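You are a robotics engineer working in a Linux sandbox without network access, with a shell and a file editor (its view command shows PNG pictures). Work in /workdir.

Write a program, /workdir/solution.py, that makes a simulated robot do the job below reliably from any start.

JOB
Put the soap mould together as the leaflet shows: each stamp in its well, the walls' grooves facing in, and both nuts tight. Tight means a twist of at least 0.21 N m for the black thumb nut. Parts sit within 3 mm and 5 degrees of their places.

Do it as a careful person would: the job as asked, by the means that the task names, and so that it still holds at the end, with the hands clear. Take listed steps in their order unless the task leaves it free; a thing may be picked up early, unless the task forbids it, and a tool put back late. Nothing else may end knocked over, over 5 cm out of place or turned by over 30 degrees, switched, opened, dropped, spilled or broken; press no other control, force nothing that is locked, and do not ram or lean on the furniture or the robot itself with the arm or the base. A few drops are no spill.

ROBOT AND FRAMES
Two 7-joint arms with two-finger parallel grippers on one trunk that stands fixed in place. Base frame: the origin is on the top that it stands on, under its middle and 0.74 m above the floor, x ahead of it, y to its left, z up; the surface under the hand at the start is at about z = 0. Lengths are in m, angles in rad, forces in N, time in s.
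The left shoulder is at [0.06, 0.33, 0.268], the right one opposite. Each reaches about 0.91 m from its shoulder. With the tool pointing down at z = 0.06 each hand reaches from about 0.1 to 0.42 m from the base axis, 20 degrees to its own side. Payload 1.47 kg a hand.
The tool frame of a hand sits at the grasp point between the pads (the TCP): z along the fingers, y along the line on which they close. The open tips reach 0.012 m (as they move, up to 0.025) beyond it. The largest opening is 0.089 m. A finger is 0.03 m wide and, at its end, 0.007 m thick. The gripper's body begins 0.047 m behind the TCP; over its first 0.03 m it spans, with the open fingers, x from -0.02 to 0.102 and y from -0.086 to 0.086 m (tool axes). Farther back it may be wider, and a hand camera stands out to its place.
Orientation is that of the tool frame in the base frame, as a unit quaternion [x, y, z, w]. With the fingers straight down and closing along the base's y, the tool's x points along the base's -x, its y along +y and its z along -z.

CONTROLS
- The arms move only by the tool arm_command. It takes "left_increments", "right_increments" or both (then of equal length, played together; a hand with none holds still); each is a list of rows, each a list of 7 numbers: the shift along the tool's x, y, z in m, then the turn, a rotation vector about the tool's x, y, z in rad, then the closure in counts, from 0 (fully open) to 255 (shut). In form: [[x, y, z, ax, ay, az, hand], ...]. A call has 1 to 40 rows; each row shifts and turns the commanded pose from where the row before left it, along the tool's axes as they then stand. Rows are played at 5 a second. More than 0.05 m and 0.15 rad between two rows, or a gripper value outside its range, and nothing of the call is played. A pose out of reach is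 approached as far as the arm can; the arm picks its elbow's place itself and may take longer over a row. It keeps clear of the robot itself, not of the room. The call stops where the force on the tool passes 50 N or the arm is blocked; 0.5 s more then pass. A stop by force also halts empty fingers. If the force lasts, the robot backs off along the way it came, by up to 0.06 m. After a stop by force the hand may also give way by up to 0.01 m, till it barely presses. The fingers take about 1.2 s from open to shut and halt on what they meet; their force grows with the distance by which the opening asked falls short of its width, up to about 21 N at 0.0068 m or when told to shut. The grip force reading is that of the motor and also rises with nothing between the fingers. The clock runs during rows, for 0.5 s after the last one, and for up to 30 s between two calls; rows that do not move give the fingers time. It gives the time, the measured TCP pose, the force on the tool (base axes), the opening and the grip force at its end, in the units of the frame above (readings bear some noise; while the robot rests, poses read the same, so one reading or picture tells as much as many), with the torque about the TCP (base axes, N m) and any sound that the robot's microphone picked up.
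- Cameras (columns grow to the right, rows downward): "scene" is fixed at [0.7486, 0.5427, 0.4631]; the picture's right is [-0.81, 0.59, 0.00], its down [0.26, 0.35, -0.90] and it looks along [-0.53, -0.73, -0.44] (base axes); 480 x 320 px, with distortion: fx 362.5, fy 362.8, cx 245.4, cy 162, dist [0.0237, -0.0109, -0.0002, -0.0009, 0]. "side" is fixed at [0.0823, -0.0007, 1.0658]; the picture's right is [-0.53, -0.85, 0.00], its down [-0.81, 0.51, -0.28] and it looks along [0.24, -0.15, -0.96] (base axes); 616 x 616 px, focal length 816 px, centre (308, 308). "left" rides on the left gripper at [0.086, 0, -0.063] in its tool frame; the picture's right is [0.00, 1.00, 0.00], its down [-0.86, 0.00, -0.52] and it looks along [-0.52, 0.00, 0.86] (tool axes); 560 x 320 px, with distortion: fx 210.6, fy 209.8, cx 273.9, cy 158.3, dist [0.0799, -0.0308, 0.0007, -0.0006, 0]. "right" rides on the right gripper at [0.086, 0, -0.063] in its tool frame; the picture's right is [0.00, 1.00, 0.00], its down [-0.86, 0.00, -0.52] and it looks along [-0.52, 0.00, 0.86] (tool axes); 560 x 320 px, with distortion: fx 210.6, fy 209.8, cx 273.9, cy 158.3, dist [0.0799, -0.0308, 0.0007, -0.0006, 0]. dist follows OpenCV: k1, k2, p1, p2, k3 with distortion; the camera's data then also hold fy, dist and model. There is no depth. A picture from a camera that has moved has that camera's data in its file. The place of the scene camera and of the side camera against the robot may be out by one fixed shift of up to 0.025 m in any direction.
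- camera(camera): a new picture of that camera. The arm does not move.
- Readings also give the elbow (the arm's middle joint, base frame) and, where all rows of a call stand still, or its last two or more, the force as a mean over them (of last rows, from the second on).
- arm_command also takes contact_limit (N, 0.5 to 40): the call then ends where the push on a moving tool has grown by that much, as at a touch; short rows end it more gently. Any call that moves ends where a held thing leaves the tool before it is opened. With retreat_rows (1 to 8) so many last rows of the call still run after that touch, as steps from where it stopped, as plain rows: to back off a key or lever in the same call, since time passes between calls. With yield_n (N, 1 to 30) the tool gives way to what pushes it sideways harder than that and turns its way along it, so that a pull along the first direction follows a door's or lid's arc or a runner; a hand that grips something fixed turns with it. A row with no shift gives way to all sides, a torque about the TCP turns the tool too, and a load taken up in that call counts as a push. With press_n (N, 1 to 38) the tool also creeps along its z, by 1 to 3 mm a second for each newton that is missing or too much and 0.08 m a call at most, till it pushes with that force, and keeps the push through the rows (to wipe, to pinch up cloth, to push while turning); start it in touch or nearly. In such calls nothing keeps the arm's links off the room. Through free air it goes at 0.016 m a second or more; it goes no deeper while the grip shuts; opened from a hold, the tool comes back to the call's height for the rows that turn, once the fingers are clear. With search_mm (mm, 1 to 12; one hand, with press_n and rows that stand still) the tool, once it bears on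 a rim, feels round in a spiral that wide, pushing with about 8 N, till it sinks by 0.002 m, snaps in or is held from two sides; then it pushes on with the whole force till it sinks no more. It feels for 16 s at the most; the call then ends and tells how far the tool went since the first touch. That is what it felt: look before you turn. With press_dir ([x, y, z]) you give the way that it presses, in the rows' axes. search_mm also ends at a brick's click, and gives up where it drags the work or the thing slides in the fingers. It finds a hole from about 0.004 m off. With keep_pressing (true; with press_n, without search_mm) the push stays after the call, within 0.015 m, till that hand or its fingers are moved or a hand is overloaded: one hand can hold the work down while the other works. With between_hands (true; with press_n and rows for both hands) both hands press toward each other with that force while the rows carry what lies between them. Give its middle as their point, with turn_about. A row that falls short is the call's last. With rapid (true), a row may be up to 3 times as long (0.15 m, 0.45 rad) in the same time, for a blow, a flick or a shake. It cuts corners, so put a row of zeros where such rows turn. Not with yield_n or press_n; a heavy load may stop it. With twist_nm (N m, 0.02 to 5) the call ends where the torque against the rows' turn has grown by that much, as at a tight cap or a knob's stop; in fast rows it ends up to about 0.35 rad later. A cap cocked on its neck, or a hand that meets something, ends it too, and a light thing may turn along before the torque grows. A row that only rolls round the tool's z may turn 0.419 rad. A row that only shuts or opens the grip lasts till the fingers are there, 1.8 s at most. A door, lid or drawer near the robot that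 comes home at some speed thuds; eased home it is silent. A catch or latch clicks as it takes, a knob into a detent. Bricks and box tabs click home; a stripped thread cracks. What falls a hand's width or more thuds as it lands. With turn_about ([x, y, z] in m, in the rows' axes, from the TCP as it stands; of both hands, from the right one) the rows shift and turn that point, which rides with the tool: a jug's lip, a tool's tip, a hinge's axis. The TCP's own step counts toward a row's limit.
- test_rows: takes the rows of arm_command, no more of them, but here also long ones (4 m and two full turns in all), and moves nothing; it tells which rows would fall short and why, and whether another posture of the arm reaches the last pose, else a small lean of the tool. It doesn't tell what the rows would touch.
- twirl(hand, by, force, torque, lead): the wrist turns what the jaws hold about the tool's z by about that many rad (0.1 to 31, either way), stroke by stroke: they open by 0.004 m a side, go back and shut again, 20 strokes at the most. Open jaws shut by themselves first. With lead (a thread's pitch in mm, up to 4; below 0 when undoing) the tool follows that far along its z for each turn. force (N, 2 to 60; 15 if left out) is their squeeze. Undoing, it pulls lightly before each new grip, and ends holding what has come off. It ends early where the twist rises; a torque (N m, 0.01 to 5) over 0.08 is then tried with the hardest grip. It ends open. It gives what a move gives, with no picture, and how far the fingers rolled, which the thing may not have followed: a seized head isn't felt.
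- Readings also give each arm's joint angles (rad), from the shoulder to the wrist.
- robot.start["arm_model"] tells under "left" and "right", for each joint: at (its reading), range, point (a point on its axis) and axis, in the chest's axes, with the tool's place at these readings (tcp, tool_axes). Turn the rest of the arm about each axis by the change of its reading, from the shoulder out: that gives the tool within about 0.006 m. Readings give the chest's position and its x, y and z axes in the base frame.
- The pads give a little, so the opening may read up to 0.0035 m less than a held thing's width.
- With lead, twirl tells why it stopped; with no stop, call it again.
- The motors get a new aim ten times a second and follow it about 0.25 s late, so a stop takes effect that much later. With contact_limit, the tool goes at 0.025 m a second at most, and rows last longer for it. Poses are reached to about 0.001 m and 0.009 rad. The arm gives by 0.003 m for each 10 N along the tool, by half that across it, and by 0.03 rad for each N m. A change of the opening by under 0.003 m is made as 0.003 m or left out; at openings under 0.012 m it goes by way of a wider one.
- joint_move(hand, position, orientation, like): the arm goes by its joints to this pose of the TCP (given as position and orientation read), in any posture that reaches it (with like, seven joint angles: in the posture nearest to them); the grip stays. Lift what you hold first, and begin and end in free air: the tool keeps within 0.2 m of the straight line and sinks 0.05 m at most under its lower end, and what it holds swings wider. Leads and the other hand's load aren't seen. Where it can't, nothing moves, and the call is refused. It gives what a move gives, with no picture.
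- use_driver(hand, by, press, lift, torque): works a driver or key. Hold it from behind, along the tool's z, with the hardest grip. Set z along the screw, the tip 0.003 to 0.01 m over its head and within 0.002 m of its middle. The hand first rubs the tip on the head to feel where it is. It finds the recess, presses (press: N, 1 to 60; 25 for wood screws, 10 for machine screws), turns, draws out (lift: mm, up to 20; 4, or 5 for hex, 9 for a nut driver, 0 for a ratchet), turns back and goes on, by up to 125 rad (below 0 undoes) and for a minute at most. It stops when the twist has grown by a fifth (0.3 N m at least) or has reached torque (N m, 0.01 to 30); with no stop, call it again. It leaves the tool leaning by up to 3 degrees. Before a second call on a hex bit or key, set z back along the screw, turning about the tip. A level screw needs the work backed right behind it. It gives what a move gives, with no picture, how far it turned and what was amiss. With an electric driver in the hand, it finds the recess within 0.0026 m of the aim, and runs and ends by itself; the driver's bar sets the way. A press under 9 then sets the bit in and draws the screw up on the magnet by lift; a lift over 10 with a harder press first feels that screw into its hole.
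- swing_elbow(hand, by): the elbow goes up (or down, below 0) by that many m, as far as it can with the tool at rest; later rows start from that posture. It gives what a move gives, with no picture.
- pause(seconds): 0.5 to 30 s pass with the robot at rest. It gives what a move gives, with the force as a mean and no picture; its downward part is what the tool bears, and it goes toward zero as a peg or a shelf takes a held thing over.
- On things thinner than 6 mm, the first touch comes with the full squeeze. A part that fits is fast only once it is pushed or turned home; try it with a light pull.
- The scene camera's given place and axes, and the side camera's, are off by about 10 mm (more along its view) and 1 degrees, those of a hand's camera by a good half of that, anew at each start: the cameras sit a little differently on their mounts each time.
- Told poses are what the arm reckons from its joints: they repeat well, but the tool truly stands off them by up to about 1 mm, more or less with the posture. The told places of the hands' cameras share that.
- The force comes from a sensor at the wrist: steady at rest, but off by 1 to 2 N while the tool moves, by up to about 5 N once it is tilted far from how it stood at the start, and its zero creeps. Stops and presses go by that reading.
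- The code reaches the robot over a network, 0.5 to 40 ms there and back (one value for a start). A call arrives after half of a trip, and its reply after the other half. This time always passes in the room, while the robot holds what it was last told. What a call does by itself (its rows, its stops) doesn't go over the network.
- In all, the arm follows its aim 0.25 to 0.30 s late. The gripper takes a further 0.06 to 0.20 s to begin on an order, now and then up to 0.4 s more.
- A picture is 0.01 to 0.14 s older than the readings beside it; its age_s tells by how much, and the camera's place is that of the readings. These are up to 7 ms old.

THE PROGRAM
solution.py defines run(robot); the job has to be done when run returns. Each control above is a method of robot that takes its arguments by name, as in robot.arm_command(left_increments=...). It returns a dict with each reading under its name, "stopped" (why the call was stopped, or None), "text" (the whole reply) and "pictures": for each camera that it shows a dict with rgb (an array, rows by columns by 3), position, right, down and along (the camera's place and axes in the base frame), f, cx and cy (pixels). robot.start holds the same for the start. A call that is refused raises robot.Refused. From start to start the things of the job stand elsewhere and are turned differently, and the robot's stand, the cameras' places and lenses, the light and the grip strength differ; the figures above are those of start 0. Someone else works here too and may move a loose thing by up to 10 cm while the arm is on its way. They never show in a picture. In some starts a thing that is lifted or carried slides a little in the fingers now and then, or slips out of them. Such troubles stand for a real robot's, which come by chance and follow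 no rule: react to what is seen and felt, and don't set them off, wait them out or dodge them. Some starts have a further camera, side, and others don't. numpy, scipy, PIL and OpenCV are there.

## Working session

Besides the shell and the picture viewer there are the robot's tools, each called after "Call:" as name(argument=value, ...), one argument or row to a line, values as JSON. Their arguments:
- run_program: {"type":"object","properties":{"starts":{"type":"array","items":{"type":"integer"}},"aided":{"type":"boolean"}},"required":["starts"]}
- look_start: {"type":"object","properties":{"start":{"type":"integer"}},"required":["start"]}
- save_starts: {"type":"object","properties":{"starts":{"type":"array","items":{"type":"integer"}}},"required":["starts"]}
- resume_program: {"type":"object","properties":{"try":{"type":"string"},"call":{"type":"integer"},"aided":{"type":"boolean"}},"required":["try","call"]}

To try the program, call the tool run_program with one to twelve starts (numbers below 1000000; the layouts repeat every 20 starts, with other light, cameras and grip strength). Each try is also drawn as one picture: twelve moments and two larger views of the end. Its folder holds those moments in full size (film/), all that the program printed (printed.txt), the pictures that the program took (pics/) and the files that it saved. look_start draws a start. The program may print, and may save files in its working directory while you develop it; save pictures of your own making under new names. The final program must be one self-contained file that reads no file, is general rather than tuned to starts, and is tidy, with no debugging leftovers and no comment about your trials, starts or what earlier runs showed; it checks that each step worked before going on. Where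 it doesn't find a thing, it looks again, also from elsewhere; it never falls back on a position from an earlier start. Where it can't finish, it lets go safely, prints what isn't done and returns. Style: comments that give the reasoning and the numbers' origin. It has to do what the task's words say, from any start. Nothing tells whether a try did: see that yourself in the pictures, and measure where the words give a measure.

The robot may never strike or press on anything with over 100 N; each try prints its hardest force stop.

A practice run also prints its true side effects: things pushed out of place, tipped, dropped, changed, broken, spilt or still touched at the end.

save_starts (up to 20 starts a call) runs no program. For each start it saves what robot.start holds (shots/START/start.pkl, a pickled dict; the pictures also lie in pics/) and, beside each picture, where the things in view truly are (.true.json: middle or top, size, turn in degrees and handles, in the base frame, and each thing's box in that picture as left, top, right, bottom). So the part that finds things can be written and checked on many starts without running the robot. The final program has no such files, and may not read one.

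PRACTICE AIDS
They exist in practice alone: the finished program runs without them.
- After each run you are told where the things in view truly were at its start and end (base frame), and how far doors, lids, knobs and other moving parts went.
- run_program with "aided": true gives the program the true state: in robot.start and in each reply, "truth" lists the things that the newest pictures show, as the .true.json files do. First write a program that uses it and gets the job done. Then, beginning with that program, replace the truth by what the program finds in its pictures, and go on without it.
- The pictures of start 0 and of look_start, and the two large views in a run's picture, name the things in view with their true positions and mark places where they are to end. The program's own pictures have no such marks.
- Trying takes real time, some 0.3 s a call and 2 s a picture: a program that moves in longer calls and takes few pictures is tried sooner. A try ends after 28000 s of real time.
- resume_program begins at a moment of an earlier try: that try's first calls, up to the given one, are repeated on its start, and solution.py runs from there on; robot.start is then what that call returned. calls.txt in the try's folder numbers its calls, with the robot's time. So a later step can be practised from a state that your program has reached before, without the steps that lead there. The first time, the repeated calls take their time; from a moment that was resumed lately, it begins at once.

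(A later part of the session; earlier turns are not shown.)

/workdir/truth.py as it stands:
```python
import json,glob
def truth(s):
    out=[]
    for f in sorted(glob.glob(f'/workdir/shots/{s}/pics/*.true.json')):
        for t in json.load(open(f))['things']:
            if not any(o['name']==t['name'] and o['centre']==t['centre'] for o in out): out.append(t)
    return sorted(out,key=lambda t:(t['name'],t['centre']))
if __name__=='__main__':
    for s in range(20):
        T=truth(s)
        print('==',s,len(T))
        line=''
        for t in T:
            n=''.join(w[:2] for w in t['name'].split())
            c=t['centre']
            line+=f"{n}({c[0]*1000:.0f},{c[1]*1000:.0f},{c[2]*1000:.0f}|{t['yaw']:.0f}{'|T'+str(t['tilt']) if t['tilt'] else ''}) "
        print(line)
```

```bash
cd /workdir && sed -n 1,340p src/60_job.py
```

```text
# --------------------------------------------------------------------------------------
# Keeping track of the table
# --------------------------------------------------------------------------------------

class Bench:
    """What stands where, and how the hands get about and look at it."""

    def __init__(self, robot):
        self.hands = [Hand(robot, "left"), Hand(robot, "right")]
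        self.bases = {}         # the base's pose as each hand has it; the arms disagree by up to 2 mm
        self.loose = []         # things that are yet to be fitted
        self.seated = []        # things in the mould, in the base's frame
        self.lost = {}          # for a kind, the place where one of its parts went missing
        self.overview = []      # the latest pictures of the whole table
        self.boards, self.bin = [], []
        self.parked = set()
        # Until the leaflet is found, the hands keep off the far side of the table.
        self.leaflet = [Box.between([540, 800], [-500, 500], [0, 280])]
        self.columns = [Box(shift(*hand.shoulder[:2], 0.16) @ turn(EZ, yaw), [0.058, 0.058, 0.16])
                        for hand in self.hands for yaw in (0, np.pi / 4)]

    def tall_things(self):
        """What is in the way even at a safe height. The work is laid out to both sides of the leaflet;
        farther out than 0.6 m from that, and than the hands' own starting room, there may be furniture."""
        middle = self.leaflet[0].pose[1, 3]
        bounds = [Box(shift(0.3, side * (max(0.555, side * middle + 0.6) + 0.5), 0.3), [0.6, 0.5, 0.6])
                  for side in (-1, 1)]
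        return self.leaflet + self.columns + bounds

    def fitted(self, hand):
        return moved([box for thing in self.seated for box in thing.boxes()], self.bases[hand])

    def mould(self, hand, wells=False):
        """The base and what is in it. With 'wells' the slab ends at their floors, so that stamps fit in."""
        return moved(BASE.boxes[:-1] if wells else BASE.boxes, self.bases[hand]) + self.fitted(hand)

    def clutter(self, but=None):
        return [box for thing in self.loose if thing is not but for box in thing.boxes()]

    def solids(self, hand, but=None):
        return self.boards + self.bin + self.mould(hand) + self.clutter(but)

    def missing(self, kind):
        return len(kind.seats) - sum(thing.kind is kind for thing in self.loose + self.seated)

    def lose(self, thing):
        self.loose.remove(thing)
        self.lost[thing.kind] = thing.place

    def nearer_hand(self, point):
        return min(self.hands, key=lambda hand: hand.radius(point))

    def park(self, hand, obstacles=()):
        if hand not in self.parked:
            hand.travel(pointing_down([0.27, 0.44 * hand.side, 0.36], 0), self.tall_things() + list(obstacles))
            self.parked.add(hand)

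    def go(self, hand, pose, like=None):
        """Takes a hand to a pose, with the other one out of the way."""
        for other in self.hands:
            if other is not hand:
                self.park(other)
        self.parked.discard(hand)
        hand.travel(pose, self.tall_things(), like)

    def viewpoints(self, hand, point, yaw, lean, distance, aside):
        """Poses that show a point and that the hand can take, the nearest to the wished way first."""
        obstacles = self.tall_things()
        changes = itertools.product((0, -25, 25, -50, 50), (0, -10, 10, -20, 20, 30), (0, 50), (0, 40, 80), (0, 40))
        for swing, tip, farther, ahead, inwards in sorted(changes, key=lambda change: np.abs(change) @ [2, 2, 1, 1, 1]):
            pose = hand.over(shift(ahead * MM, -hand.side * inwards * MM)
                             @ looking(point, yaw + swing * DEG, lean + tip * DEG, distance + farther * MM) @ shift(y=aside))
            right, down, along = apply(inv(pose @ CAMERA_IN_TOOL), point)
            if (abs(right) < 0.6 * along and -0.45 * along < down < 0.25 * along    # lower down are the fingers
                    and clearance(moved(hand.boxes(), pose), obstacles) > 0.015 and hand.posture(pose) is not None):
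                yield pose

    def view(self, hand, point, yaw, lean, distance, aside=0.0):
        """A picture of a point, as a list of one or none."""
        if hand.closure and not hand.load:
            hand.rise()
            hand.open_to(WIDE)
        for pose in itertools.islice(self.viewpoints(hand, point, yaw, lean, distance, aside), 5):
            try:
                self.go(hand, pose)
            except Blocked as mishap:
                print(f"Looking from elsewhere: {mishap}.")
                dev("no view", mishap)  # dev
            else:
                hand.move(pose, settle=1)
                return [hand.look()]
        return []

    def inspect(self, hand, point, distance=0.22):
        """Two pictures of a place from different sides, which together tell its depth."""
        first = self.view(hand, point, hand.bearing(point) + hand.side * 28 * DEG, 10 * DEG, distance)
        yaw = yaw_of(first[0].tool) if first else hand.bearing(point)
        return first + self.view(hand, point, yaw - hand.side * 56 * DEG, 10 * DEG, distance)

    def circle(self, hand, point):
        """Pictures of a place from all round."""
        return [view for yaw in (120, 40, -40, -120)
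                for view in self.view(hand, point, hand.bearing(point) + hand.side * yaw * DEG, 8 * DEG, 0.24)]

    def survey(self, hands, vary=0):
        """Pictures of each hand's half of the table; 'vary' gives other viewpoints."""
        stations = ((0.42, 0.42, 0, 31), (0.24, 0.42, 0, 10), (0.30, 0.34, 90, 15), (0.44, 0.22, 0, 31),
                    (0.24, 0.20, 0, 10), (0.30, 0.18, -90, 15), (0.36, 0.0, 0, 25))
        return [view for hand in hands for x, y, yaw, lean in stations
                for view in self.view(hand, np.array([x - 0.03 * vary, hand.side * (y - 0.04 * vary), 0]),
                                      hand.side * (yaw - 35 * vary) * DEG, lean * DEG, 0.31 - 0.03 * vary)]

    def get_bearings(self):
        """Finds the base, calibrates both cameras on it, and finds the leaflet and the parts."""
        for hand in sorted(self.hands, key=lambda hand: -abs(hand.pose[1, 3])):
            self.park(hand)
        for vary in range(3):
            self.overview = self.survey(self.hands, vary)
            base = find_base(self.overview)
            dev("rough base", base.pose, base.support)  # dev
            if base and base.support > PLAUSIBLE:
                self.bases = {}
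                self.overview += [view for hand in self.hands[::-1] for view in self.calibrate(hand, base.pose)]
                if len(self.bases) == 2:
                    break
        else:
            raise Impasse("the base was not found")
        leaflet = find_leaflet(self.overview)
        if leaflet is not None:
            self.leaflet = moved(LEAFLET.boxes, leaflet)
        dev("leaflet", leaflet)  # dev
        self.read_overview()

    def read_overview(self, thorough=False):
        self.boards = find_fixture(self.overview, RACK, FELT) + find_fixture(self.overview, TRAY, FELT)
        self.bin = find_fixture(self.overview, BIN, BIN_TOP) or self.bin
        self.take_stock(Search(self.overview, thorough=thorough), KINDS, DOUBTFUL)

    def calibrate(self, hand, base):
        """Views from all round tell the camera's offset from the base's place; two of them are off
        to the side, which shows how the camera is turned."""
        stations = ((-120, 0, 0), (-50, 20, 0.04), (10, 0, 0), (60, 20, -0.04), (100, 0, 0))
        views = [view for yaw, lean, aside in stations for view in
                 self.view(hand, np.r_[base[:2, 3], BASE_TOP], hand.side * yaw * DEG, lean * DEG, 0.23, aside)]
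        hand.mount = np.eye(4)
        found = calibrate(hand, views, base) if len(views) > 2 else None
        dev("calibration", found and found.support)  # dev
        if found and found.support > SURE:
            # Both ends of the base are alike; its x shall point to the robot's right.
            self.bases[hand] = levelled(found.pose, BASE_TOP) @ turn(EZ, np.pi * (base[1, 0] > 0))
            dev("base", hand.name, self.bases[hand], found.support, "mount", hand.mount)  # dev
        return views

    def sight_base(self, views):
        """The base's pose in pictures. If it is not where it was, it is looked for and None is given."""
        hand, known = views[0].hand, self.bases[views[0].hand]
        screens = self.fitted(hand) + [box for view in views for box in moved(hand.held(), view.tool)]
        # The base's bevel gives a second edge close by, so short searches from several starts are safer than a long one.
        fits = [fit(views, BASE, known @ shift(x * MM, y * MM), [2 * MM, 2 * MM, 0.1 * MM, 0.02 * DEG, 0.02 * DEG, 0.5 * DEG],
                    (2.5, 2, 1.5), screens) for x in (0, -2.5, 2.5) for y in (0, -2.5, 2.5)]
        found = max(fits, key=lambda found: found.support + 0.04 * (found is fits[0]))
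        dev("  base", inv(known) @ found.pose, found.support, found.count, fits[0].support)  # dev
        if found.support > 0.5:
            if distance(known, found.pose, 0.15) > 1.5 * MM:
                self.shift_base(hand, found.pose)
            return levelled(found.pose, BASE_TOP)
        for vary in range(3):
            views = self.survey([hand], vary - 1) if vary else views + self.inspect(hand, known[:3, 3], 0.3)
            rough = find_base(views)
            found = rough and fit(views, BASE, levelled(rough.pose, BASE_TOP), LEVEL)
            dev("  base anew", found and found.pose, found and found.support)  # dev
            if found and found.support > PLAUSIBLE:
                self.shift_base(hand, found.pose @ turn(EZ, np.pi * (found.pose[:3, 0] @ known[:3, 0] < 0)))
                return None
        raise Mishap("the base is not to be seen")

    def shift_base(self, hand, pose):
        change = levelled(pose, BASE_TOP) @ inv(self.bases[hand])
        self.bases = {other: change @ base for other, base in self.bases.items()}

    def take_stock(self, search, kinds, least=PLAUSIBLE):
        """Adds what is missing of these kinds to the loose things."""
        barren = self.bin + [box.grown(-0.01) for box in self.tall_things()]
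        for kind in filter(self.missing, kinds) if search.views else ():
            others = self.mould(search.views[0].hand, wells=True) + barren + self.clutter()
            found = [thing for thing in search.find(kind, self.missing(kind), others) if thing.quality > least]
            dev("found", kind.name, self.missing(kind), *[x for thing in found for x in (thing.pose, thing.quality)])  # dev
            self.loose += found

    def refresh(self, views, point):
        """Checks the things around a point against new pictures, and looks for those that are gone."""
        gone = []
        for thing in self.loose[:]:
            if np.linalg.norm((thing.place - point)[:2]) < 0.09 + thing.kind.length / 2:
                seen = examine(views, thing.kind, thing.pose, [3 * MM] * 3 + [4 * DEG] * 3,
                               self.mould(views[0].hand, wells=True) + self.clutter(thing), (4, 3, 2, 1.5))
                if seen.quality < SURE: dev("  refresh", thing.kind.name, seen.pose, seen.quality, seen.count)  # dev
                if seen.quality > PLAUSIBLE:
                    thing.pose, thing.quality = seen.pose, seen.quality
                elif seen.count > 15 or np.allclose(thing.place, point):
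                    self.lose(thing)
                    gone.append(thing.kind)
        if gone:
            self.take_stock(Search(views, around(point, gone)), [kind for kind in KINDS if kind in gone])

    def recover(self, kind):
        """Looks from all round at where a part went missing, and then at the mould; gives the last pictures."""
        place, middle, views = self.lost.pop(kind), self.bases[self.hands[0]][:3, 3], []
        for point in (place * [1, 1, 0] + 0.02 * EZ, middle):
            if self.missing(kind):
                views = self.circle(self.nearer_hand(point), point)
                self.take_stock(Search(views, around(point, [kind]), thorough=True), [kind])
        return views

    def measure(self, thing, views, afresh=False):
        """Fits a thing closely. A pose in which it lies square on something is the likelier one."""
        kind, hand, reaches = thing.kind, views[0].hand, (4, 3, 2, 1.5, 1.5)
        others = self.mould(hand, wells=True) + self.clutter(thing)
        free = examine(views, kind, thing.pose, [3 * MM] * 3 + [5 * DEG] * 3, others, reaches)
        if afresh and kind.round:
            free = max(free, Search(views).tumbled(kind, free.place, others), key=lambda seen: seen.quality)
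        if kind.round:
            free.pose = disc_pose(free)
        under = moved(free.boxes(), shift(z=-0.01))
        floors = {0} | {round(box.top, 4) for box in self.solids(hand, thing) if clearance([box], under) < 0}

        def resting(pose, tilt):
            ways = np.r_[np.c_[pose[:2, :3] * 3 * MM, np.zeros((2, 3))], [np.r_[0, 0, 0, pose[2, :3] * 3 * DEG]]]
            lifts = [floor - Thing(kind, pose).underside for floor in floors]
            return [examine(views, kind, raised(pose, lift), [0.1 * MM] * 3 + [tilt] * 3, others, reaches, ways)
                    for lift in lifts if abs(lift) < 9 * MM]

        square = resting(squared(free.pose), 0.01 * DEG)
        # A disc is too small for its height to be judged well, but it has to rest on something.
        askew = kind.round and resting(free.pose, 3 * DEG) or [free]
        best = max(square + askew, key=lambda seen: seen.quality + 0.04 * (seen in square))
        dev("  measure", kind.name, free.pose, free.quality, "->", best.pose, best.quality)  # dev
        if kind.round:
            best.pose = disc_pose(best, None if kind is NUT else thing.pose[:3, 2])
        thing.pose, thing.quality = best.pose, best.quality

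    def tell_face(self, thing, views):
        """Turns a stamp's pose so that its z is on the side of the motif, as far as that can be seen."""
        if thing.kind in STAMPS:
            plain = relief(views, thing) < PLAIN and relief(self.circle(views[0].hand, thing.place), thing) < PLAIN
            thing.pose = disc_pose(thing, -EZ if plain else EZ)

    def locate(self, kind):
        """A loose thing of a kind, freshly seen, with the pictures of it."""
        mould = self.mould(self.hands[0])
        for vary in range(4):
            if vary:
                self.overview = self.survey(self.hands, vary - 1)
                self.read_overview(thorough=vary == 3)
            for _ in range(3):
                earlier = self.recover(kind) if kind in self.lost else []
                things = [thing for thing in self.loose if thing.kind is kind]
                if not things:
                    break
                # What lies on the mould is in the way of the rest.
                thing = min(things, key=lambda thing: (clearance(thing.boxes(), mould) > 2 * MM, thing.failures, thing.place[0]))
                hand, point = self.nearer_hand(thing.place), thing.place.copy()
                views = self.inspect(hand, point) + nearest_views([view for view in earlier if view.hand is hand], point)
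                if not views:
                    self.lose(thing)
                    continue
                self.refresh(views, point)
                for thing in self.loose[:]:
                    if thing.kind is kind and np.linalg.norm(thing.place - point) < 0.02:
                        self.measure(thing, views, afresh=True)
                        if thing.quality > PLAUSIBLE:
                            self.tell_face(thing, views)
                            return thing, views
                        self.lose(thing)
        raise Impasse(f"a {kind.name} is nowhere to be seen")


# --------------------------------------------------------------------------------------
# The job
# --------------------------------------------------------------------------------------

ATTEMPTS = 8                # for each part, counting those that only turn it or put it within reach
TWIST, PITCH = 0.3, 1.25    # N m, well over the 0.21 asked for; mm, as an M8 thread has
CIRCLES = np.array([0.9, 1.4, 1.9, 2.4, 1.4]) * MM
STROKE = 1.6                # rad; strokes this short keep the camera and the elbow to one side


class Job(Bench):
    def __init__(self, robot):
        super().__init__(robot)
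        self.robot = robot
        self.barred = []        # tool poses that turned out to be blocked
        self.origin = None      # the site that the latest part was taken from

    def free_seats(self, kind):
        return [seat for seat in kind.seats if not any(thing.pose is seat for thing in self.seated)]

    def source(self, thing, hand):
        # What a thing lies on is no obstacle, as the fingers stay above its underside anyway.
        obstacles = self.tall_things() + [box for box in self.solids(hand, thing) if box.top > thing.underside + 2 * MM]
        return Site(thing.kind, [thing.pose], obstacles, thing.underside + 0.7 * MM, np.array([9, 6, 3.5, 2]) * MM,
                    self.barred, steepest=(42 if thing.kind.round else 50) * DEG)

    def target(self, kind, hand, but=None):
        # A nut is let go on the tip of its stud; a stamp may drop the last millimetre into its well.
        poses = [raised(self.bases[hand] @ seat, kind.entry * (kind is NUT)) for seat in self.free_seats(kind)]
        poses = [pose for pose in poses if clearance(moved(kind.shape.boxes, pose), self.clutter(but)) > 0]
        if not poses:
            raise Mishap(f"something lies where the {kind.name} belongs")
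        obstacles = self.tall_things() + self.mould(hand, wells=True) + self.clutter(but)
        return Site(kind, poses, obstacles, BASE_TOP - 0.3 * MM, [4 * MM], self.barred, steepest=38 * DEG)

    def spare_sites(self, kind, hand, avoid):
        """Free places among the work to put a part down, the roomiest first."""
        middle = self.leaflet[0].pose[1, 3]
        plan = Plan([], np.eye(4), (0.13, 0.54, middle - 0.44, middle + 0.44), 2 * MM)
        free = np.zeros(plan.grid.shape[:2], np.uint8)
        free[1:-1, 1:-1] = 1
        obstacles = self.tall_things() + self.solids(hand, avoid)
        for box in obstacles:
            # A part may lie on a board's felt, but not across its edge.
            outline = cv2.convexHull(plan.cells(box.corners())[:, ::-1].copy())
            cv2.drawContours(free, [outline], 0, 0, cv2.FILLED if box.top > FELT + MM else 1)
        room = cv2.distanceTransform(free, cv2.DIST_L2, 3) * plan.pitch
        off_reach = abs(np.linalg.norm((plan.grid - hand.shoulder)[..., :2], axis=-1) - 0.41)
        # A disc that is let go at up to 45 degrees falls flat; from 60 on it stays on its edge.
        tilts = {0: 0, 25: 3, 45: 10, 90: 25, 180: 0} if kind.round else dict.fromkeys((0, 90, 180, 270), 0)
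        attitudes = [(turn(EZ, yaw * DEG) @ turn(EX, tilt * DEG), cost) for tilt, cost in tilts.items() for yaw in range(0, 360, 45)]
        for _, spot in plan.peaks((room - 0.05 * off_reach) * (off_reach < 0.14), 0 * room, 0.015, 40, 0.02):
            poses, costs = [], []
            for attitude, cost in attitudes:
                pose = shift(*spot[:2, 3], FELT + kind.below_middle(attitude)) @ attitude
                cells = plan.cells(apply(pose, 1.25 * kind.core)).clip(0, np.array(room.shape) - 1)
                if room[tuple(cells.T)].min() > 0.008:
                    poses.append(pose), costs.append(cost)
            if poses and not (avoid and np.linalg.norm((spot[:3, 3] - avoid.place)[:2]) < 0.04):
                yield Site(kind, poses, obstacles, FELT + MM, [8 * MM], self.barred, costs)
```

```bash
cd /workdir && sed -n 341,680p src/60_job.py
```

```text
    def hover(self, hold, tool):
        """Takes a hand above 'tool', which is about the hold's pose. A hold that it can't get to is barred."""
        try:
            self.go(hold.hand, hold.hand.over(tool), hold.joints)
        except Blocked:
            self.barred.append((hold.hand, hold.tool))
            raise

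    def pick(self, thing, hold, views):
        """Takes a thing with a planned hold, looking again twice on the way down."""
        hand, kind, grip, tool = hold.hand, thing.kind, hold.grip, hold.tool
        own = inv(thing.pose) @ tool
        views = [view for view in views if view.hand is hand]
        hand.rise()
        hand.open_to(hold.opening)
        self.hover(hold, tool)
        if not hand.reaches(tool):
            self.barred.append((hand, tool))
            raise Mishap(f"the {kind.name} is out of reach this way")
        way = way_out(tool)
        clear = max(box.top for box in thing.boxes()) - lowest(moved(finger_boxes(grip.width), tool))
        for height in (0.055, 0.012):
            if not hand.move(shift(*(clear + height) * way) @ tool, settle=2):
                self.barred.append((hand, tool))
                raise Mishap(f"the way to the {kind.name} is blocked")
            views.append(hand.look())
            before = thing.pose
            last = examine(views[-1:], kind, before, [1.5 * MM] * 3 + [1 * DEG] * 3,
                           self.mould(hand, wells=True) + self.clutter(thing), (8, 5, 3, 2))
            dev("  last look", last.place - before[:3, 3], last.quality, last.count)  # dev
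            if last.quality < DOUBTFUL or np.linalg.norm(last.place - before[:3, 3]) > 5 * MM:
                raise Mishap(f"the {kind.name} is no longer where it was")
            self.measure(thing, views)
            # A disc's pose says nothing about its turn, and a plate may prove to be the other way round.
            tool = shift(*thing.place - before[:3, 3]) @ tool if kind.round else thing.pose @ own
            if distance(hold.tool, tool) > 6 * MM or thing.pose[:3, 2] @ before[:3, 2] < 0.8:
                raise Mishap(f"the {kind.name} lies otherwise than it seemed")
        hand.move(shift(*(clear + 4 * MM) * way) @ tool, pace=0.01)
        if not hand.move(tool, pace=0.004, settle=2, contact_limit=4):
            short = (hand.pose - tool)[:3, 3] @ way
            dev("  stopped short", short, hand.reply["stopped"])  # dev
            if short > 0.4 * clear:
                self.barred.append((hand, hold.tool))
                hand.move(shift(*0.03 * way) @ hand.aim)
                raise Mishap(f"the fingers did not get down beside the {kind.name}")
            hand.move(shift(*(short + MM) * way) @ tool, settle=1)
        elif clear < 5 * MM:
            # For a thin thing every millimetre counts, so the tips feel for what it lies on. They reach farther as they shut.
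            hand.move(shift(*-4 * MM * way) @ tool, pace=MM, contact_limit=2)
            dev("  felt", hand.pose[:3, 3] - tool[:3, 3], hand.force)  # dev
            hand.move(raised(hand.pose, tip_reach(grip.width) - tip_reach(hold.opening)), settle=1)
        self.close_on(hand, kind, grip, tool)
        self.loose.remove(thing)
        if not hand.move(raised(hand.aim, 0.03), pace=0.01, contact_limit=8):
            self.loose.append(thing)
            self.let_go(hand, hold.opening)
            raise Mishap(f"the {kind.name} is caught")
        hand.rise()

    def close_on(self, hand, kind, grip, tool):
        """Shuts the fingers on a part for which 'tool' is the grip's pose, and notes how it is held."""
        opening = hand.opening
        hand.open_to(0)
        dev("  shut", hand.opening, hand.force, hand.torque)  # dev
        if not max(grip.width - 3.5 * MM, grip.width / 2) < hand.opening < grip.width + 2 * MM:
            self.barred.append((hand, tool))
            hand.open_to(opening)
            hand.move(hand.aim @ shift(z=-0.03), pace=0.01)
            raise Mishap(f"the fingers did not get the {kind.name}")
        # The pads centre and square the part; along them it is where the tool truly stood.
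        off = six_of(inv(tool) @ hand.pose) * [1, 0, 1, 0, 1, 0]
        hand.load = Load(kind, grip, inv(grip.tool @ step(off)))

    def seat(self, hand):
        """Puts the load into a free seat and lets go of it there; gives that seat."""
        load, kind = hand.load, hand.load.kind
        for attempt in range(4):
            hold = self.target(kind, hand).hold(hand, load.grip)
            if not hold:
                break
            local = inv(self.bases[hand]) @ hold.tool @ inv(load.grip.tool)
            views = self.inspect(hand, self.bases[hand][:3, 3], 0.26) if attempt else []
            self.hover(hold, self.bases[hand] @ local @ inv(load.pose))
            hand.move(hand.aim, settle=1)
            views.append(hand.look())
            load.follow(views[-1])
            base = self.sight_base(views)
            if base is not None and self.insert(hand, base @ local):
                self.let_go(hand, hold.opening)
                return min(kind.seats, key=lambda seat: np.linalg.norm((seat - local)[:3, 3]))
            hand.move(raised(hand.aim, 0.02), pace=0.005)
        raise Mishap(f"the {kind.name} did not go into its seat")

    def insert(self, hand, pose):
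        """Feels the load down to a pose; tells whether it may be let go there.

        The guides leave 0.6 mm a side, less than the arm's steps, so where the part catches it is
        rubbed round in small circles. From about 3 N at its end, a plate swings in the fingers.
        """
        load, kind = hand.load, hand.load.kind
        entry = 0 if kind is NUT else kind.entry
        hand.move(raised(pose, entry + 0.01) @ inv(load.pose), pace=0.02, settle=2)
        free = hand.force
        if load.follow(hand.look()):
            hand.move(raised(pose, entry + 0.01) @ inv(load.pose), settle=2)
        tool, level, blocked, rounds = pose @ inv(load.pose), np.inf, False, 0
        for _ in range(12):
            if not blocked:
                hand.move(raised(tool, -6 * MM), MM, contact_limit=1.5 if level == np.inf else 2)
                dev("  feed", hand.pose[:3, 3] - tool[:3, 3], hand.force - free, hand.torque, bool(hand.reply["stopped"]))  # dev
                height = (hand.pose - tool)[2, 3]
                # There is nothing for a nut to catch on; if it stops early, it has sunk in the fingers.
                if height < (8 if kind is NUT else 2.5) * MM:
                    return True
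                rounds, level = rounds * (height > level - 3 * MM), height
            # Deep in its guides a part has little room, and it may be home already.
            if rounds >= (2 if level < 0.01 and not kind.round else len(CIRCLES)):
                break
            if (rounds % 2 or level < entry - 5 * MM) and not kind.round and load.follow(hand.look()):
                break
            # Eight rows make a circle. The later rounds also turn the part to and fro by about the arm's step.
            middle, radius = raised(tool, level - 1.8 * MM), CIRCLES[rounds]
            hand.play([shift(radius * np.cos(k * np.pi / 4), radius * np.sin(k * np.pi / 4), max(0, 0.8 - k / 10) * MM)
                       @ turned_about(middle, pose[:3, 3], bool(rounds) * 0.4 * DEG * np.sin(k * np.pi / 8))
                       for k in range(1, 17)] + [middle] * 3)
            rounds += 1
            dev("  rubbed", radius, hand.pose[:3, 3] - tool[:3, 3], hand.force - free, hand.torque)  # dev
            # A side force that is more than friction comes from the guides and points to their middle.
            aside = (hand.force - free) * [1, 1, 0]
            if np.linalg.norm(aside) > 2:
                pose, tool, middle = (shift(*unit(aside) * min(np.linalg.norm(aside) / 4, 1.5) * MM) @ some
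                                      for some in (pose, tool, middle))
                hand.move(middle, settle=2)
                dev("  aside", hand.pose[:3, 3] - tool[:3, 3], hand.force - free, hand.torque)  # dev
            blocked = (hand.force - free)[2] > 1.5
        # Whether a part that got this far is caught, or has sunk in the fingers and is home, shows once it is let go.
        return level < 0.01

    def let_go(self, hand, opening):
        hand.open_to(opening)
        hand.move(shift(*0.03 * way_out(hand.aim)) @ hand.aim, pace=0.01)

    def put_down(self, hold):
        """Sets the load down by touch, on the table or on felt."""
        hand, load = hold.hand, hold.hand.load
        tool = hold.tool @ inv(hold.grip.tool) @ inv(load.pose)
        self.hover(hold, tool)
        hand.move(raised(tool, 0.012), pace=0.005, settle=2, contact_limit=2.5)
        hand.move(raised(tool, -FELT - 8 * MM), pace=1.5 * MM, contact_limit=2.5)
        self.loose.append(Thing(load.kind, hand.pose @ load.pose))
        self.let_go(hand, hold.opening)

    def unload(self, hand):
        """Frees a hand of a part that it could not fit."""
        for site in itertools.chain(self.spare_sites(hand.load.kind, hand, None), [self.origin]):
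            hold = site.hold(hand, hand.load.grip)
            if hold:
                return self.put_down(hold)
        raise Impasse(f"there is no place to put the {hand.load.kind.name} down")

    def hand_over(self, take, leave, tool, pose):
        """Passes the load to the other hand, whose 'tool' pose on the part is given."""
        giver, taker, kind = take.hand, leave.hand, take.hand.load.kind
        self.go(giver, pose @ inv(giver.load.pose))
        taker.open_to(leave.grip.width + 0.02)
        self.parked.discard(taker)
        part = giver.pose @ giver.load.pose
        taker.travel(part @ tool @ shift(z=-0.07), self.tall_things() + moved(giver.boxes(), giver.pose))
        views = []
        for back in (0.07, 0.035):
            taker.move(part @ tool @ shift(z=-back), settle=2)
            views.append(taker.look())
            seen = fit(views, kind.shape, part, [3 * MM] * 3 + [2 * DEG] * 3, (10, 7, 5, 3, 2, 1.5),
                       moved(gripper_boxes(giver.opening), giver.pose))
            dev("  offered", inv(giver.pose @ giver.load.pose) @ seen.pose, seen.support, seen.count)  # dev
            if seen.support > DOUBTFUL:
                part = seen.pose
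        if not taker.move(part @ tool, pace=0.004, settle=2, contact_limit=4):
            dev("  taker stopped", taker.reply["text"])  # dev
            taker.move(taker.aim @ shift(z=-0.07))
            raise Mishap(f"the hands could not pass the {kind.name}")
        self.close_on(taker, kind, leave.grip, part @ tool)
        giver.open_to(take.opening)
        giver.move(giver.aim @ shift(z=-0.07), pace=0.015)
        self.park(giver, moved(taker.boxes(), taker.pose))

    def stroke_starts(self, seat, left, opening):
        """The holds from which a hand can twirl a nut that is 'left' above its seat."""
        for hand, yaw in itertools.product(self.hands, np.arange(0, 360, 15) * DEG):
            # The tips go 11 mm down the nut's side, and so stay 6 mm above the bar.
            place = (self.bases[hand] @ seat)[:3, 3] + (left + NUT.height / 2 - 11 * MM + tip_reach(NUT.width)) * EZ
            tools = [pointing_down(place, yaw - part * STROKE) for part in (0, 0.5, 1)]
            room = min(clearance(moved(gripper_boxes(opening), tool), self.tall_things()) for tool in tools)
            postures = [hand.posture(tool) for tool in tools if room > 0.005 and not is_barred(self.barred, hand, tools[0])]
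            if postures and all(joints is not None for joints in postures) and postures[0][6] < postures[2][6]:
                swivel = max(abs(joints[2]) for joints in postures)
                cost = abs(postures[1][6]) + 0.05 / room + 6 * swivel + (hand in self.parked)
                yield Hold(hand, None, tools[0], opening, cost, postures[0])

    def tighten(self, seat, left):
        """Runs a nut down the thread that is left; gives the hand that did it and whether the twist was reached."""
        opening = NUT.width + 0.014
        hold = min(self.stroke_starts(seat, left, opening), key=lambda hold: hold.cost, default=None)
        if not hold:
            raise Impasse("no hand can turn a nut on its stud")
        hand, start = hold.hand, hold.tool
        hand.rise()
        hand.open_to(opening)
        self.hover(hold, start)
        if not hand.move(start, pace=0.005, settle=1, contact_limit=4):
            return hand, False
        # 8 mm of thread take 40 rad; half as much again allows for a late bite.
        rolled, tight = 0.0, False
        for _ in range(int(60 / STROKE)):
            hand.move(raised(start, -min(left, rolled * PITCH * MM / (2 * np.pi))))
            reply = hand.twirl(by=STROKE, lead=PITCH, torque=TWIST)
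            rolled += reply.get("fingers rolled", 0)
            if reply["stopped"]:
                tight = "torque asked for" in reply["stopped"]
                break
        dev("  twirl", rolled, hand.pose[:3, 3] - start[:3, 3], hand.force, hand.joints, reply["stopped"])  # dev
        self.let_go(hand, opening)
        return hand, tight

    def sits(self, thing, hand, seat, above=0.0):
        """Whether a thing was seen in a seat, or up to so far above it, within the 3 mm and 5 degrees allowed."""
        offs = [inv(self.bases[hand] @ seat) @ thing.pose @ alike for alike in thing.kind.alike]
        return thing.quality > DOUBTFUL and any(
            np.linalg.norm(off[:3, 3] - np.clip(off[2, 3], 0, above) * EZ) < 2.8 * MM
            and min(off[2, 2], 1 if thing.kind.round else off[0, 0]) > np.cos(4.5 * DEG) for off in offs)

    def check(self, hand, kind, seat):
        """Looks from three sides at a part that was let go in a seat; gives it as it is seen."""
        pose = self.bases[hand] @ seat
        hand.move(raised(hand.aim, 0.04), settle=2)
        views = [hand.look()] + self.inspect(hand, pose[:3, 3], 0.19)
        seen = examine(views, kind, pose, [3 * MM] * 3 + [4 * DEG] * 3, self.mould(hand, wells=True), (4, 3, 2, 1.5))
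        dev("  check", kind.name, inv(pose) @ seen.pose, seen.quality, seen.count)  # dev
        if seen.quality > DOUBTFUL:
            self.tell_face(seen, views)
        return seen

    def fetch(self, thing, views):
        """Takes a thing; gives the hand that holds it fit for its seat, or None if it was only moved."""
        kind, near = thing.kind, views[0].hand
        hands = sorted(self.hands, key=lambda hand: hand is not near)
        grips, source, target = grips_of(kind), self.source(thing, near), self.target(kind, near, thing)
        self.origin = source
        way = direct_way(hands[:1], grips, source, target) or direct_way(hands[1:], grips, source, target)
        if way:
            take, leave = way
            dev("direct", kind.name, take.hand.name, take.grip.tool, take.opening, take.cost, take.joints, leave.cost)  # dev
            self.pick(thing, take, views)
            return take.hand
        # A disc on its edge is laid flat first, which also shows which way up it is.
        way = thing.pose[2, 2] < (-0.7 if kind.round else 0.7) and handover_way(hands, grips, source, target)
        if way:
            take, leave, tool, pose = way
            dev("handover", kind.name, take.hand.name, take.grip.tool, tool, pose)  # dev
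            self.pick(thing, take, views)
            self.hand_over(take, leave, tool, pose)
            return leave.hand
        for hand in hands:
            for site in itertools.islice(self.spare_sites(kind, hand, thing), 4):
                way = direct_way([hand], grips, source, site)
                if way:
                    dev("spare", kind.name, way[0].grip.tool, way[0].tool, way[1].tool)  # dev
                    self.pick(thing, way[0], views)
                    self.put_down(way[1])
                    return None
        raise Mishap(f"there is no way to take the {kind.name} where it lies")

    def fit_part(self, kind):
        """One attempt at bringing a part of a kind into the mould."""
        for hand in self.hands:
            if hand.load:
                self.unload(hand)
        # Failing again and again, a thing may lie otherwise than it seemed.
        for thing in [thing for thing in self.loose if thing.kind is kind and thing.failures > 1]:
            self.lose(thing)
        thing, views = self.locate(kind)
        thing.failures += 1
        hand, left = views[0].hand, NUT.entry * (kind is NUT)
        # An earlier attempt may have left it in place after all, or part of the way down its thread.
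        seat = next((seat for seat in self.free_seats(kind) if self.sits(thing, hand, seat, left)), None)
        if seat is None:
            hand = self.fetch(thing, views)
            if not hand:
                return
            seat = self.seat(hand)
            # It counts as loose until it has been seen to sit right.
            thing.pose = raised(self.bases[hand] @ seat, left)
            self.loose.append(thing)
        else:
            left = np.clip(thing.place[2] - BASE_TOP - seat[2, 3], 0, left)
        hand, tight = self.tighten(seat, left) if kind is NUT else (hand, True)
        seen = self.check(hand, kind, seat)
        thing.pose = seen.pose
        if not (tight and self.sits(seen, hand, seat)):
            raise Mishap(f"the {kind.name} does not sit right" if tight else "the nut is not tight")
        self.loose.remove(thing)
        self.seated.append(Thing(kind, seat))

    def assemble(self):
        self.get_bearings()
        for kind in KINDS:
            for _ in range(ATTEMPTS * len(kind.seats)):
                try:
                    if self.free_seats(kind):
                        self.fit_part(kind)
                except (Mishap, self.robot.Refused) as mishap:
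                    print(f"Trying again: {mishap}.")
                    dev("MISHAP", mishap, getattr(mishap, "pose", ""))  # dev
                    if isinstance(mishap, Slip):
                        self.lost[kind] = mishap.pose[:3, 3]
            if self.free_seats(kind):
                raise Impasse(f"a {kind.name} could not be fitted")

    def withdraw(self):
        for hand in sorted(self.hands, key=lambda hand: not hand.load):
            try:
                if hand.load:
                    self.unload(hand)
                self.park(hand)
            except (Mishap, Impasse, self.robot.Refused) as trouble:
                print(f"The {hand.name} hand stays where it is: {trouble}.")


def run(robot):
    robot = recorder(robot)  # dev
    job = Job(robot)
    try:
        job.assemble()
    except (Mishap, Impasse, robot.Refused) as trouble:
        missing = [f"{len(job.free_seats(kind))} x {kind.name}" for kind in KINDS if job.free_seats(kind)]
        print(f"Giving up: {trouble}. Not fitted: {', '.join(missing)}.")
    else:
        print("The mould is together and both nuts are tight.")
    job.withdraw()
```

```bash
cd /workdir && cat dev.py lr.py mock.py; ls runs; ls runs/021_start121 | head
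```

```text
import pickle, time, os, glob, numpy as np
LIMIT=2000; SECONDS=9000
class End(BaseException): pass
class Recorder:
    """Wraps the robot; logs every call. With a replay list, the first calls are answered from an earlier log."""
    def __init__(s,robot,replay=None,write=True):
        s.r=robot; s.replay=replay or []; s.Refused=robot.Refused; s.n=0; s.t0=time.time()
        s.start=s.replay[0][2] if s.replay else robot.start
        s.f=open('log.pkl' if write else os.devnull,'wb'); pickle.dump(('start',{},s.start),s.f)
    def __getattr__(s,name):
        def call(**kw):
            s.n+=1
            if s.n>LIMIT or time.time()-s.t0>SECONDS: dev('GUARD'); raise SystemExit('guard')
            if s.n<len(s.replay):
                nm,k,r=s.replay[s.n]
                if nm!=name or set(k)!=set(kw): dev('REPLAY MISMATCH',nm,list(k),name,list(kw)); raise End()
                pickle.dump((nm,k,r),s.f)
                if 'refused' in r: raise s.Refused(r['refused'])
                return r
            try: r=getattr(s.r,name)(**kw)
            except s.Refused as e:
                pickle.dump((name,kw,{'refused':str(e)}),s.f); s.f.flush(); raise
            pickle.dump((name,kw,r),s.f); s.f.flush()
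            if r.get('sound'): dev('SOUND',r['sound'])
            return r
        return call
class Dropper:
    """Test harness: lets a carried part fall now and then, the way a slip would."""
    def __init__(s,rec,most):
        s.rec=rec; s.start=rec.start; s.Refused=rec.Refused; s.left=most; s.last=rec.start; s.shut={}; s.fresh={}
        s.rng=np.random.default_rng(int(abs(np.sum(rec.start['pictures']['left']['rgb'][::7,::7].astype(int)))))
    def __getattr__(s,name):
        def call(**kw):
            if name=='joint_move' and s.fresh.pop(kw['hand'],None) and s.left:
                h=kw['hand']; w=s.last[h+'_opening']
                p=0.16 if w>0.033 else 0.35 if w>0.02 else 0.4 if w>0.012 else 0.25 if w>0.006 else 0.33
                if w>0.002 and s.rng.random()<p:
                    s.left-=1; u=min(1,s.rng.uniform(-0.2,1.3)); dev('INJECT',w,u)
                    if u==1: s.rec.joint_move(**kw)
                    elif u>0:
                        a,b=np.array(s.last[h+'_position']),np.array(kw['position']); near=u<0.5
                        try: s.rec.joint_move(hand=h,position=[*((1-u)*a+u*b)[:2],max(a[2],b[2])],like=s.last[h+'_joint angles'] if near else kw['like'],orientation=s.last[h+'_orientation'] if near else kw['orientation'])
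                        except s.Refused: pass
                    c=int(np.interp(w+0.012,[0.0,0.0101,0.0187,0.0367,0.0538],[255,225,200,150,100]))
                    s.rec.arm_command(**{h+'_increments':[[0]*6+[c]]})
                    r=dict(s.rec.arm_command(**{h+'_increments':[[0]*6+[255]]})); r['stopped']='the held thing left the tool'; s.last=r
                    return r
            r=getattr(s.rec,name)(**kw)
            if name=='arm_command':
                (key,rows),=[(k,v) for k,v in kw.items() if k.endswith('increments')]; h=key.split('_')[0]; shut=rows[-1][6]==255
                if shut!=s.shut.get(h): s.fresh[h]=shut
                s.shut[h]=shut
            if 'left_opening' in r: s.last=r
            return r
        return call
class NoRobot:
    class Refused(Exception): pass
    def __getattr__(s,name): raise End()
def read(path,most=10**9):
    if not os.path.isdir(path): path=glob.glob(f'/workdir/runs/{path}*')[0]
    out=[]
    with open(path+'/log.pkl','rb') as f:
        while len(out)<=most:
            try: out.append(pickle.load(f))
            except Exception: break
    return out
_rec=None; _f=None; quiet=False
def recorder(robot):
    global _rec,_f
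    if isinstance(robot,Recorder): _rec=robot; return robot
    replay=None
    if robot.start['t']>1:
        run,n=open('/workdir/replay.txt').read().split(); replay=read(run,int(n))
    _rec=Recorder(robot,replay); _f=open('dev.txt','w')
    return Dropper(_rec,int(open('/workdir/inject.txt').read())) if os.path.exists('/workdir/inject.txt') else _rec
def offline(run,most=10**9): return recorder(Recorder(NoRobot(),read(run,most),write=False))
def fmt(a):
    if isinstance(a,np.ndarray) and a.shape==(4,4):
        R=a[:3,:3]; yaw=np.degrees(np.arctan2(R[1,0],R[0,0])); pitch=-np.degrees(np.arcsin(np.clip(R[2,0],-1,1))); roll=np.degrees(np.arctan2(R[2,1],R[2,2]))
        return '<%.1f %.1f %.1f|r%.1f p%.1f y%.1f>'%(*a[:3,3]*1000,roll,pitch,yaw)
    if isinstance(a,np.ndarray):
        if len(a)==3 and 0<abs(a).max()<0.045: return '['+' '.join('%.1f'%(x*1000) for x in a)+']m'
        return '['+' '.join('%.2f'%x for x in a)+']'
    if isinstance(a,(float,np.floating)): return '%.4f'%a if abs(a)<0.1 else '%.2f'%a
    return str(a)
def dev(*a):
    line=' '.join(fmt(x) for x in a)
    if _f: _f.write(f'{_rec.n} {line}\n'); _f.flush()
    elif not quiet: print(_rec.n if _rec else '',line)
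# light loader: run -> Job with mounts/bases/fixtures, lazily made views, truth by call
from sv import *
import main,pickle,sys,time
dev.quiet=True
class Run:
    def __init__(s,run,upto=10**9,fixtures=False):
        s.d=glob.glob(f'/workdir/runs/{run}*')[0]; s.log=dev.read(s.d,upto); s.lines=open(s.d+'/dev.txt').read().splitlines()
        class R:
            start=s.log[0][2]
        s.J=J=Job(R()); s.H={h.name:h for h in J.hands}; s.cams={}; st={}
        for l in s.lines:
            m=re.match(r'\d+ base (\w+) '+pat+r' .* mount '+pat,l)
            if m:
                b=P(m.groups()[1:7]); s.H[m.group(1)].mount=P(m.groups()[7:]); J.bases[s.H[m.group(1)]]=b
            m=re.match(r'(\d+) leaflet '+pat,l)
            if m: J.leaflet=moved(LEAFLET.boxes,P(m.groups()[1:])); s.first=int(m.group(1))
        for i,(name,kw,r) in enumerate(s.log):
            for k in s.H:
                if k+'_opening' in r: st[k]=r[k+'_opening'],shift(*r[k+'_position'])
            if name=='camera': s.cams[i]=(kw['camera'],*st[kw['camera']])
        F=[P(m.groups()) for l in s.lines for m in [re.search(r'fixture .*'+pat,l)] if m][:3]
        if F: J.boards=moved(RACK.boxes,F[0])+moved(TRAY.boxes,F[1]); J.bin=moved(BIN.boxes,F[2])
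    def view(s,i):
        n,o,p=s.cams[i]; h=s.H[n]; h.opening=o; h.pose=p; v=View(s.log[i][2]['pictures'][n],h); v.raw=s.log[i][2]['pictures'][n]['rgb']; v.call=i; return v
    def views(s,n,k): return [s.view(i) for i in sorted(i for i in s.cams if i<=n)[-k:]]
    def truth(s,n,name):
        for i in range(n,-1,-1):
            t=[t for t in s.log[i][2].get('truth',[]) if name in t['name']]
            if t: return i,[(np.round(np.array(x['centre'])*1000).tolist(),x['yaw'],x.get('tilt')) for x in t]
    def state(s,n):
        """seated and loose things as the program had them (roughly) at call n"""
        K={k.name:k for k in KINDS}; J=s.J; J.seated=[]; J.loose=[]; b=J.bases[J.hands[0]]; T={}
        for i in range(n+1):
            tr=s.log[i][2].get('truth',[])
            for name in {t['name'] for t in tr}:
                now=[t for t in tr if t['name']==name]
                old=[t for t in T.get(name,[]) if all(np.linalg.norm(np.subtract(t['centre'],u['centre']))>0.02 for u in now)]
                T[name]=(now+old)[:1 if name in('long divider','clamp bar') else 2]
        s.T=T
        for name,ts in T.items():
            k=NUT if 'nut' in name else K.get(name)
            for t in ts if k else ():
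                q=[q for q in k.seats if np.linalg.norm((b@q)[:3,3]-t['centre'])<0.003]
                if q: J.seated.append(Thing(k,q[0]))
                elif not t.get('tilt'): J.loose.append(Thing(k,shift(*t['centre'])@turn(EZ,t['yaw']*DEG)))
        return J
def crop(v,point,size,items=(),px=300,gamma=0.7):
    u=v.project(np.array(point)[None])[0]; r=int(210*size/2/np.linalg.norm(v.pose[:3,3]-point))+2; sc=max(2,min(6,int(np.ceil(px/2/r))))
    im=draw(v,items,sc=sc,gamma=gamma); im=cv2.copyMakeBorder(im,sc*r,sc*r,sc*r,sc*r,cv2.BORDER_CONSTANT); x,y=((u.clip(0,[559,319])+r)*sc).astype(int)
    im=cv2.resize(im[y-sc*r:y+sc*r,x-sc*r:x+sc*r],(px,px),interpolation=cv2.INTER_AREA); cv2.putText(im,str(v.call),(3,12),0,0.4,(255,255,255),1); return im
# Kinematic mock of the robot with perfect vision: exercises the planner and the job's logic.
import main, pickle, sys, time
from main import *
from truth import truth
import dev
np.set_printoptions(suppress=True,precision=2,linewidth=170)
class Body:
    def __init__(s,kind,pose): s.kind,s.pose,s.held,s.seat=kind,pose,{},None
def layout(n):
    T=truth(n); b=[t for t in T if 'base' in t['name']][0]
    B=shift(*b['centre'][:2],BASE_TOP)@turn(EZ,b['yaw']*DEG); B=B@turn(EZ,np.pi*(B[1,0]>0))
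    ld=[t for t in T if 'long div' in t['name']][0]['centre']
    L=shift((0.51 if ld[0]>0.31 else 0.46)+0.074,round((ld[1]-0.3)/0.05)*0.05-0.005,0.134)@LEAFLET_SLOPE
    out=[]
    for t in T:
        k=NUT if 'nut' in t['name'] else next((k for k in KINDS if k.name==t['name']),None)
        if k:
            p=shift(*t['centre'])@turn(EZ,t['yaw']*DEG)
            if t['tilt']:
                if k.round: p=shift(*t['centre'])@turn(EZ,np.pi/2*(t['centre'][0]>0.49))@turn(EX,t['tilt']*DEG*(-1 if k is NUT else 1))
                else: p=p@turn(EX if t['tilt']>10 else EY,t['tilt']*DEG)
            elif k.round: p=shift(*t['centre'])
            out.append(Body(k,p))
    if sum(b.kind is NUT for b in out)<2:
        nut=[b for b in out if b.kind is NUT][0]; boxes=[x for b in out for x in moved(b.kind.shape.boxes,b.pose)]+moved(BASE.boxes,B)
        for a in range(0,360,30):
            p=shift(*nut.pose[:2,3]+0.06*np.array([np.cos(a*DEG),np.sin(a*DEG)]),0.0085)
            if clearance(moved(NUT.shape.boxes,p),boxes)>0.015: break
        out.append(Body(NUT,p))
    return B,L,out
class Mock:
    class Refused(Exception): pass
    def __init__(s,n):
        s.start=pickle.load(open(f'/workdir/shots/{n}/start.pkl','rb')); s.B,s.L,s.bodies=layout(n); s.H={}
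        x,y=s.L[0,3]-0.584,s.L[1,3]+0.105; s.fix={RACK:shift(0.34+x,0.195+y,FELT),TRAY:shift(0.35+x,-0.382+y,FELT),BIN:shift(0.31+x,0.42+y,BIN_TOP)}
        for name in ('left','right'):
            a=Arm(s.start,name); a.pose=shift(*s.start[name+'_position']); a.pose[:3,:3]=Rotation.from_quat(s.start[name+'_orientation']).as_matrix()
            a.q=np.array(s.start[name+'_joint angles']); a.open=0.0889; s.H[name]=a; a.name=name
        s.hook=None; s.notes=[]
    def reply(s,stopped=None,**kw):
        r=dict(stopped=stopped,text=str(stopped),t=0,pictures={},**kw)
        for n,a in s.H.items():
            r.update({n+'_position':a.pose[:3,3].tolist(),n+'_orientation':Rotation.from_matrix(a.pose[:3,:3]).as_quat().tolist(),n+'_joint angles':a.q.tolist(),n+'_opening':a.open,n+'_ft_force':[0,0,0],n+'_wrist_torque':[0,0,0]})
        return r
    def put(s,a,pose):
        a.pose=pose
        for b in s.bodies:
            if a.name in b.held: b.pose=pose@b.held[a.name]
    def floor(s,b):
        loc=inv(s.B)@b.pose
        for seat in b.kind.seats:
            if np.linalg.norm((loc-seat)[:2,3])<0.003 and abs(loc[2,2])>0.99: return BASE_TOP+seat[2,3]+NUT.entry*(b.kind is NUT and not b.seat)
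        felt=any((abs((inv(s.fix[f])@b.pose)[:2,3])<f.boxes[0].half[:2]).all() for f in (RACK,TRAY))
        return b.kind.below_middle(b.pose)+(BASE_TOP if (abs(loc[:2,3])<[.148,.076]).all() else FELT*felt)
    def grip(s,a,c):
        w=np.interp(-c,-np.array(COUNTS),OPENINGS) if False else np.interp(c,COUNTS[::-1],OPENINGS[::-1])
        for b in s.bodies:
            if a.name in b.held:
                if w>a.open+1e-3:
                    del b.held[a.name]
                    if not b.held: s.settle(b)
                else: return
        if c==255 and a.open>0:
            for b in s.bodies:
                tip=apply(a.pose,[0,0,0.018]); 
                if clearance([Box(shift(*tip),[0.005]*3)],moved(b.kind.shape.boxes,b.pose))<0:
                    y=abs((inv(b.pose)@a.pose)[:3,1]); a.open=b.kind.width if b.kind.round and y[2]<0.7 else b.kind.size[y.argmax()]
                    if b.kind is NUT and y[2]<0.7 and apply(inv(b.pose)@a.pose,[0,0,0.0247])[2]<-0.0035 and (inv(b.pose)@a.pose)[2,2]>0.9: a.open=0.018
                    b.held[a.name]=inv(a.pose)@b.pose; return
        a.open=w
    def settle(s,b):
        if b.kind.round and abs(b.pose[2,2])>0.55: b.pose=shift(*b.pose[:3,3])@turn(EX,np.pi*(b.pose[2,2]<0))
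        b.pose=shift(z=s.floor(b)-b.pose[2,3])@b.pose
    def arm_command(s,contact_limit=None,**kw):
        (key,rows),=kw.items(); a=s.H[key.split('_')[0]]
        assert 1<=len(rows)<=40
        for r in rows:
            if np.linalg.norm(r[:3])>0.05 or np.linalg.norm(r[3:6])>0.15: raise AssertionError('row too long')
            new=a.pose@step(r[:6])
            for b in s.bodies:
                if a.name in b.held and contact_limit and new[2,3]<a.pose[2,3]-1e-5 and (new@b.held[a.name])[2,3]<s.floor(b)-1e-4:
                    return s.reply("touch; row's line")
            s.put(a,new); s.grip(a,r[6])
            q=a.solve(a.pose,a.q)
            if q is not None: a.q=q
            s.collide(a)
            if s.hook and s.hook(s,a): return s.reply('the held thing left the tool')
        return s.reply()
    def collide(s,a):
        mine=moved(gripper_boxes(a.open),a.pose)
        for b in s.bodies:
            if not b.held and np.linalg.norm((b.pose-a.pose)[:3,3])<0.3 and clearance(mine,moved(b.kind.shape.boxes,b.pose))<-0.002: s.note(f'{a.name} hits {b.kind.name}')
        for o in s.H.values():
            if o is not a and clearance(mine,moved(gripper_boxes(o.open),o.pose))<0: s.note('hands collide')
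    def note(s,t):
        if t not in s.notes: s.notes.append(t); dev.dev('NOTE',t)
    def test_rows(s,**kw): return {'text':'every row is in reach'}
    def joint_move(s,hand,position,orientation,like):
        a=s.H[hand]; p=shift(*position); p[:3,:3]=Rotation.from_quat(orientation).as_matrix(); s.put(a,p); a.q=np.array(like); s.collide(a); return s.reply()
    def twirl(s,hand,by,**kw):
        a=s.H[hand]; st=None
        for b in s.bodies:
            if b.kind is NUT and np.linalg.norm((b.pose-a.pose)[:3,3])<0.03:
                low=BASE_TOP+NUT.seats[0][2,3]; b.seat=True; b.pose=shift(z=-by*1.25e-3/2/np.pi)@b.pose
                if b.pose[2,3]<low: st='the twist at the wrist rose to the torque asked for'
        return s.reply(st,**{'fingers rolled':by})
    def camera(s,camera):
        c=s.H[camera].pose@CAMERA_IN_TOOL
        return {'pictures':{camera:dict(rgb=np.full((320,560,3),100,np.uint8),right=c[:3,0],down=c[:3,1],along=c[:3,2],f=210,cx=280,cy=160)}}
def patch(M):
    def fit(views,shape,start,spread,reaches=(5,),others=(),mount_of=None,motions=()):
        if not views: return Fit(start,0,0)
        if shape is BASE: cands=[M.B,M.B@turn(EZ,np.pi)]
        else: cands=[b.pose@al for b in M.bodies if b.kind.shape is shape for al in b.kind.alike if np.linalg.norm((b.pose-start)[:3,3])<0.02 ]
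        best=min(cands,key=lambda p:distance(p,start),default=None)
        if best is not None and any(k.round and k.shape is shape for k in KINDS):
            if shape is NUT.shape and best[:3,2]@start[:3,2]<0: return Fit(start,0.3,60)
            n=best[:3,2]*np.sign(best[:3,2]@start[:3,2]); p=start.copy(); p[:3,3]=best[:3,3]
            p[:3,:3]=Rotation.align_vectors([n],[start[:3,2]])[0].as_matrix()@start[:3,:3]; best=p
        if best is None or distance(best,start)>0.012: return Fit(start,0.1,60)
        return Fit(best,0.8,60)
    main.find_fixture=lambda views,shape,h: moved(shape.boxes,M.fix[shape]); main.relief=lambda views,t: 0.05*(min(M.bodies,key=lambda b:np.linalg.norm(b.pose[:3,3]-t.place)).pose[2,2]>-0.5)
    main.fit=fit; main.colour_share=lambda views,kind,pose,others=(): float(any(b.kind is kind and np.linalg.norm((b.pose-pose)[:3,3])<0.01 for b in M.bodies))
    main.find_base=lambda views,others=(): Fit(M.B,0.8,200); main.calibrate=lambda h,v,b: Fit(M.B,0.8,200); main.find_leaflet=lambda v: M.L
    def find(self,kind,count,others):
        a=self.area
        return [Thing(kind,b.pose.copy(),0.8) for b in M.bodies if b.kind is kind and not b.held and a[0]<b.pose[0,3]<a[1] and a[2]<b.pose[1,3]<a[3]
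                and clearance(moved(kind.shape.boxes,b.pose),others)>-0.003][:count]
    Search.find=find
def play(n,prepare=None,verbose=False):
    M=Mock(n); patch(M)
    if prepare: prepare(M)
    lines=[]
    def log(*a):
        l=' '.join(dev.fmt(x) for x in a)
        if verbose or l.split()[0] in ('MISHAP','spare','handover','NOTE','no'): print('  ',r.n,l[:230])
    main.dev=dev.dev=log; r=dev.Recorder(M,write=False); t=time.time(); main.run(r)
    bad=[b.kind.name for b in M.bodies if min(np.linalg.norm((M.B@q-b.pose)[:3,3]) for q in b.kind.seats)>0.003 or b.kind.round and b.pose[2,2]<0]
    print(n,'calls',r.n,'bad',bad,round(time.time()-t),'s',flush=True)
if __name__=='__main__':
    for n in sys.argv[1:]: play(int(n))
002_start7
003_start0
004_start0
005_start0
006_start0
007_start0
007_start7
008_start0
009_start0
010_start0
011_start0
012_start0
013_start0
014_start0
015_start22
015_start23
015_start27
015_start28
015_start30
015_start34
015_start36
015_start38
016_start0
017_start0
018_start0
019_start0
019_start21
019_start27
020_start102
020_start103
020_start104
020_start105
020_start106
020_start107
020_start108
020_start110
020_start111
020_start114
020_start116
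020_start118
021_start121
021_start127
021_start129
021_start132
021_start133
021_start135
calls.txt
dev.txt
film
film.png
log.pkl
pics
printed.txt
solution.py
```

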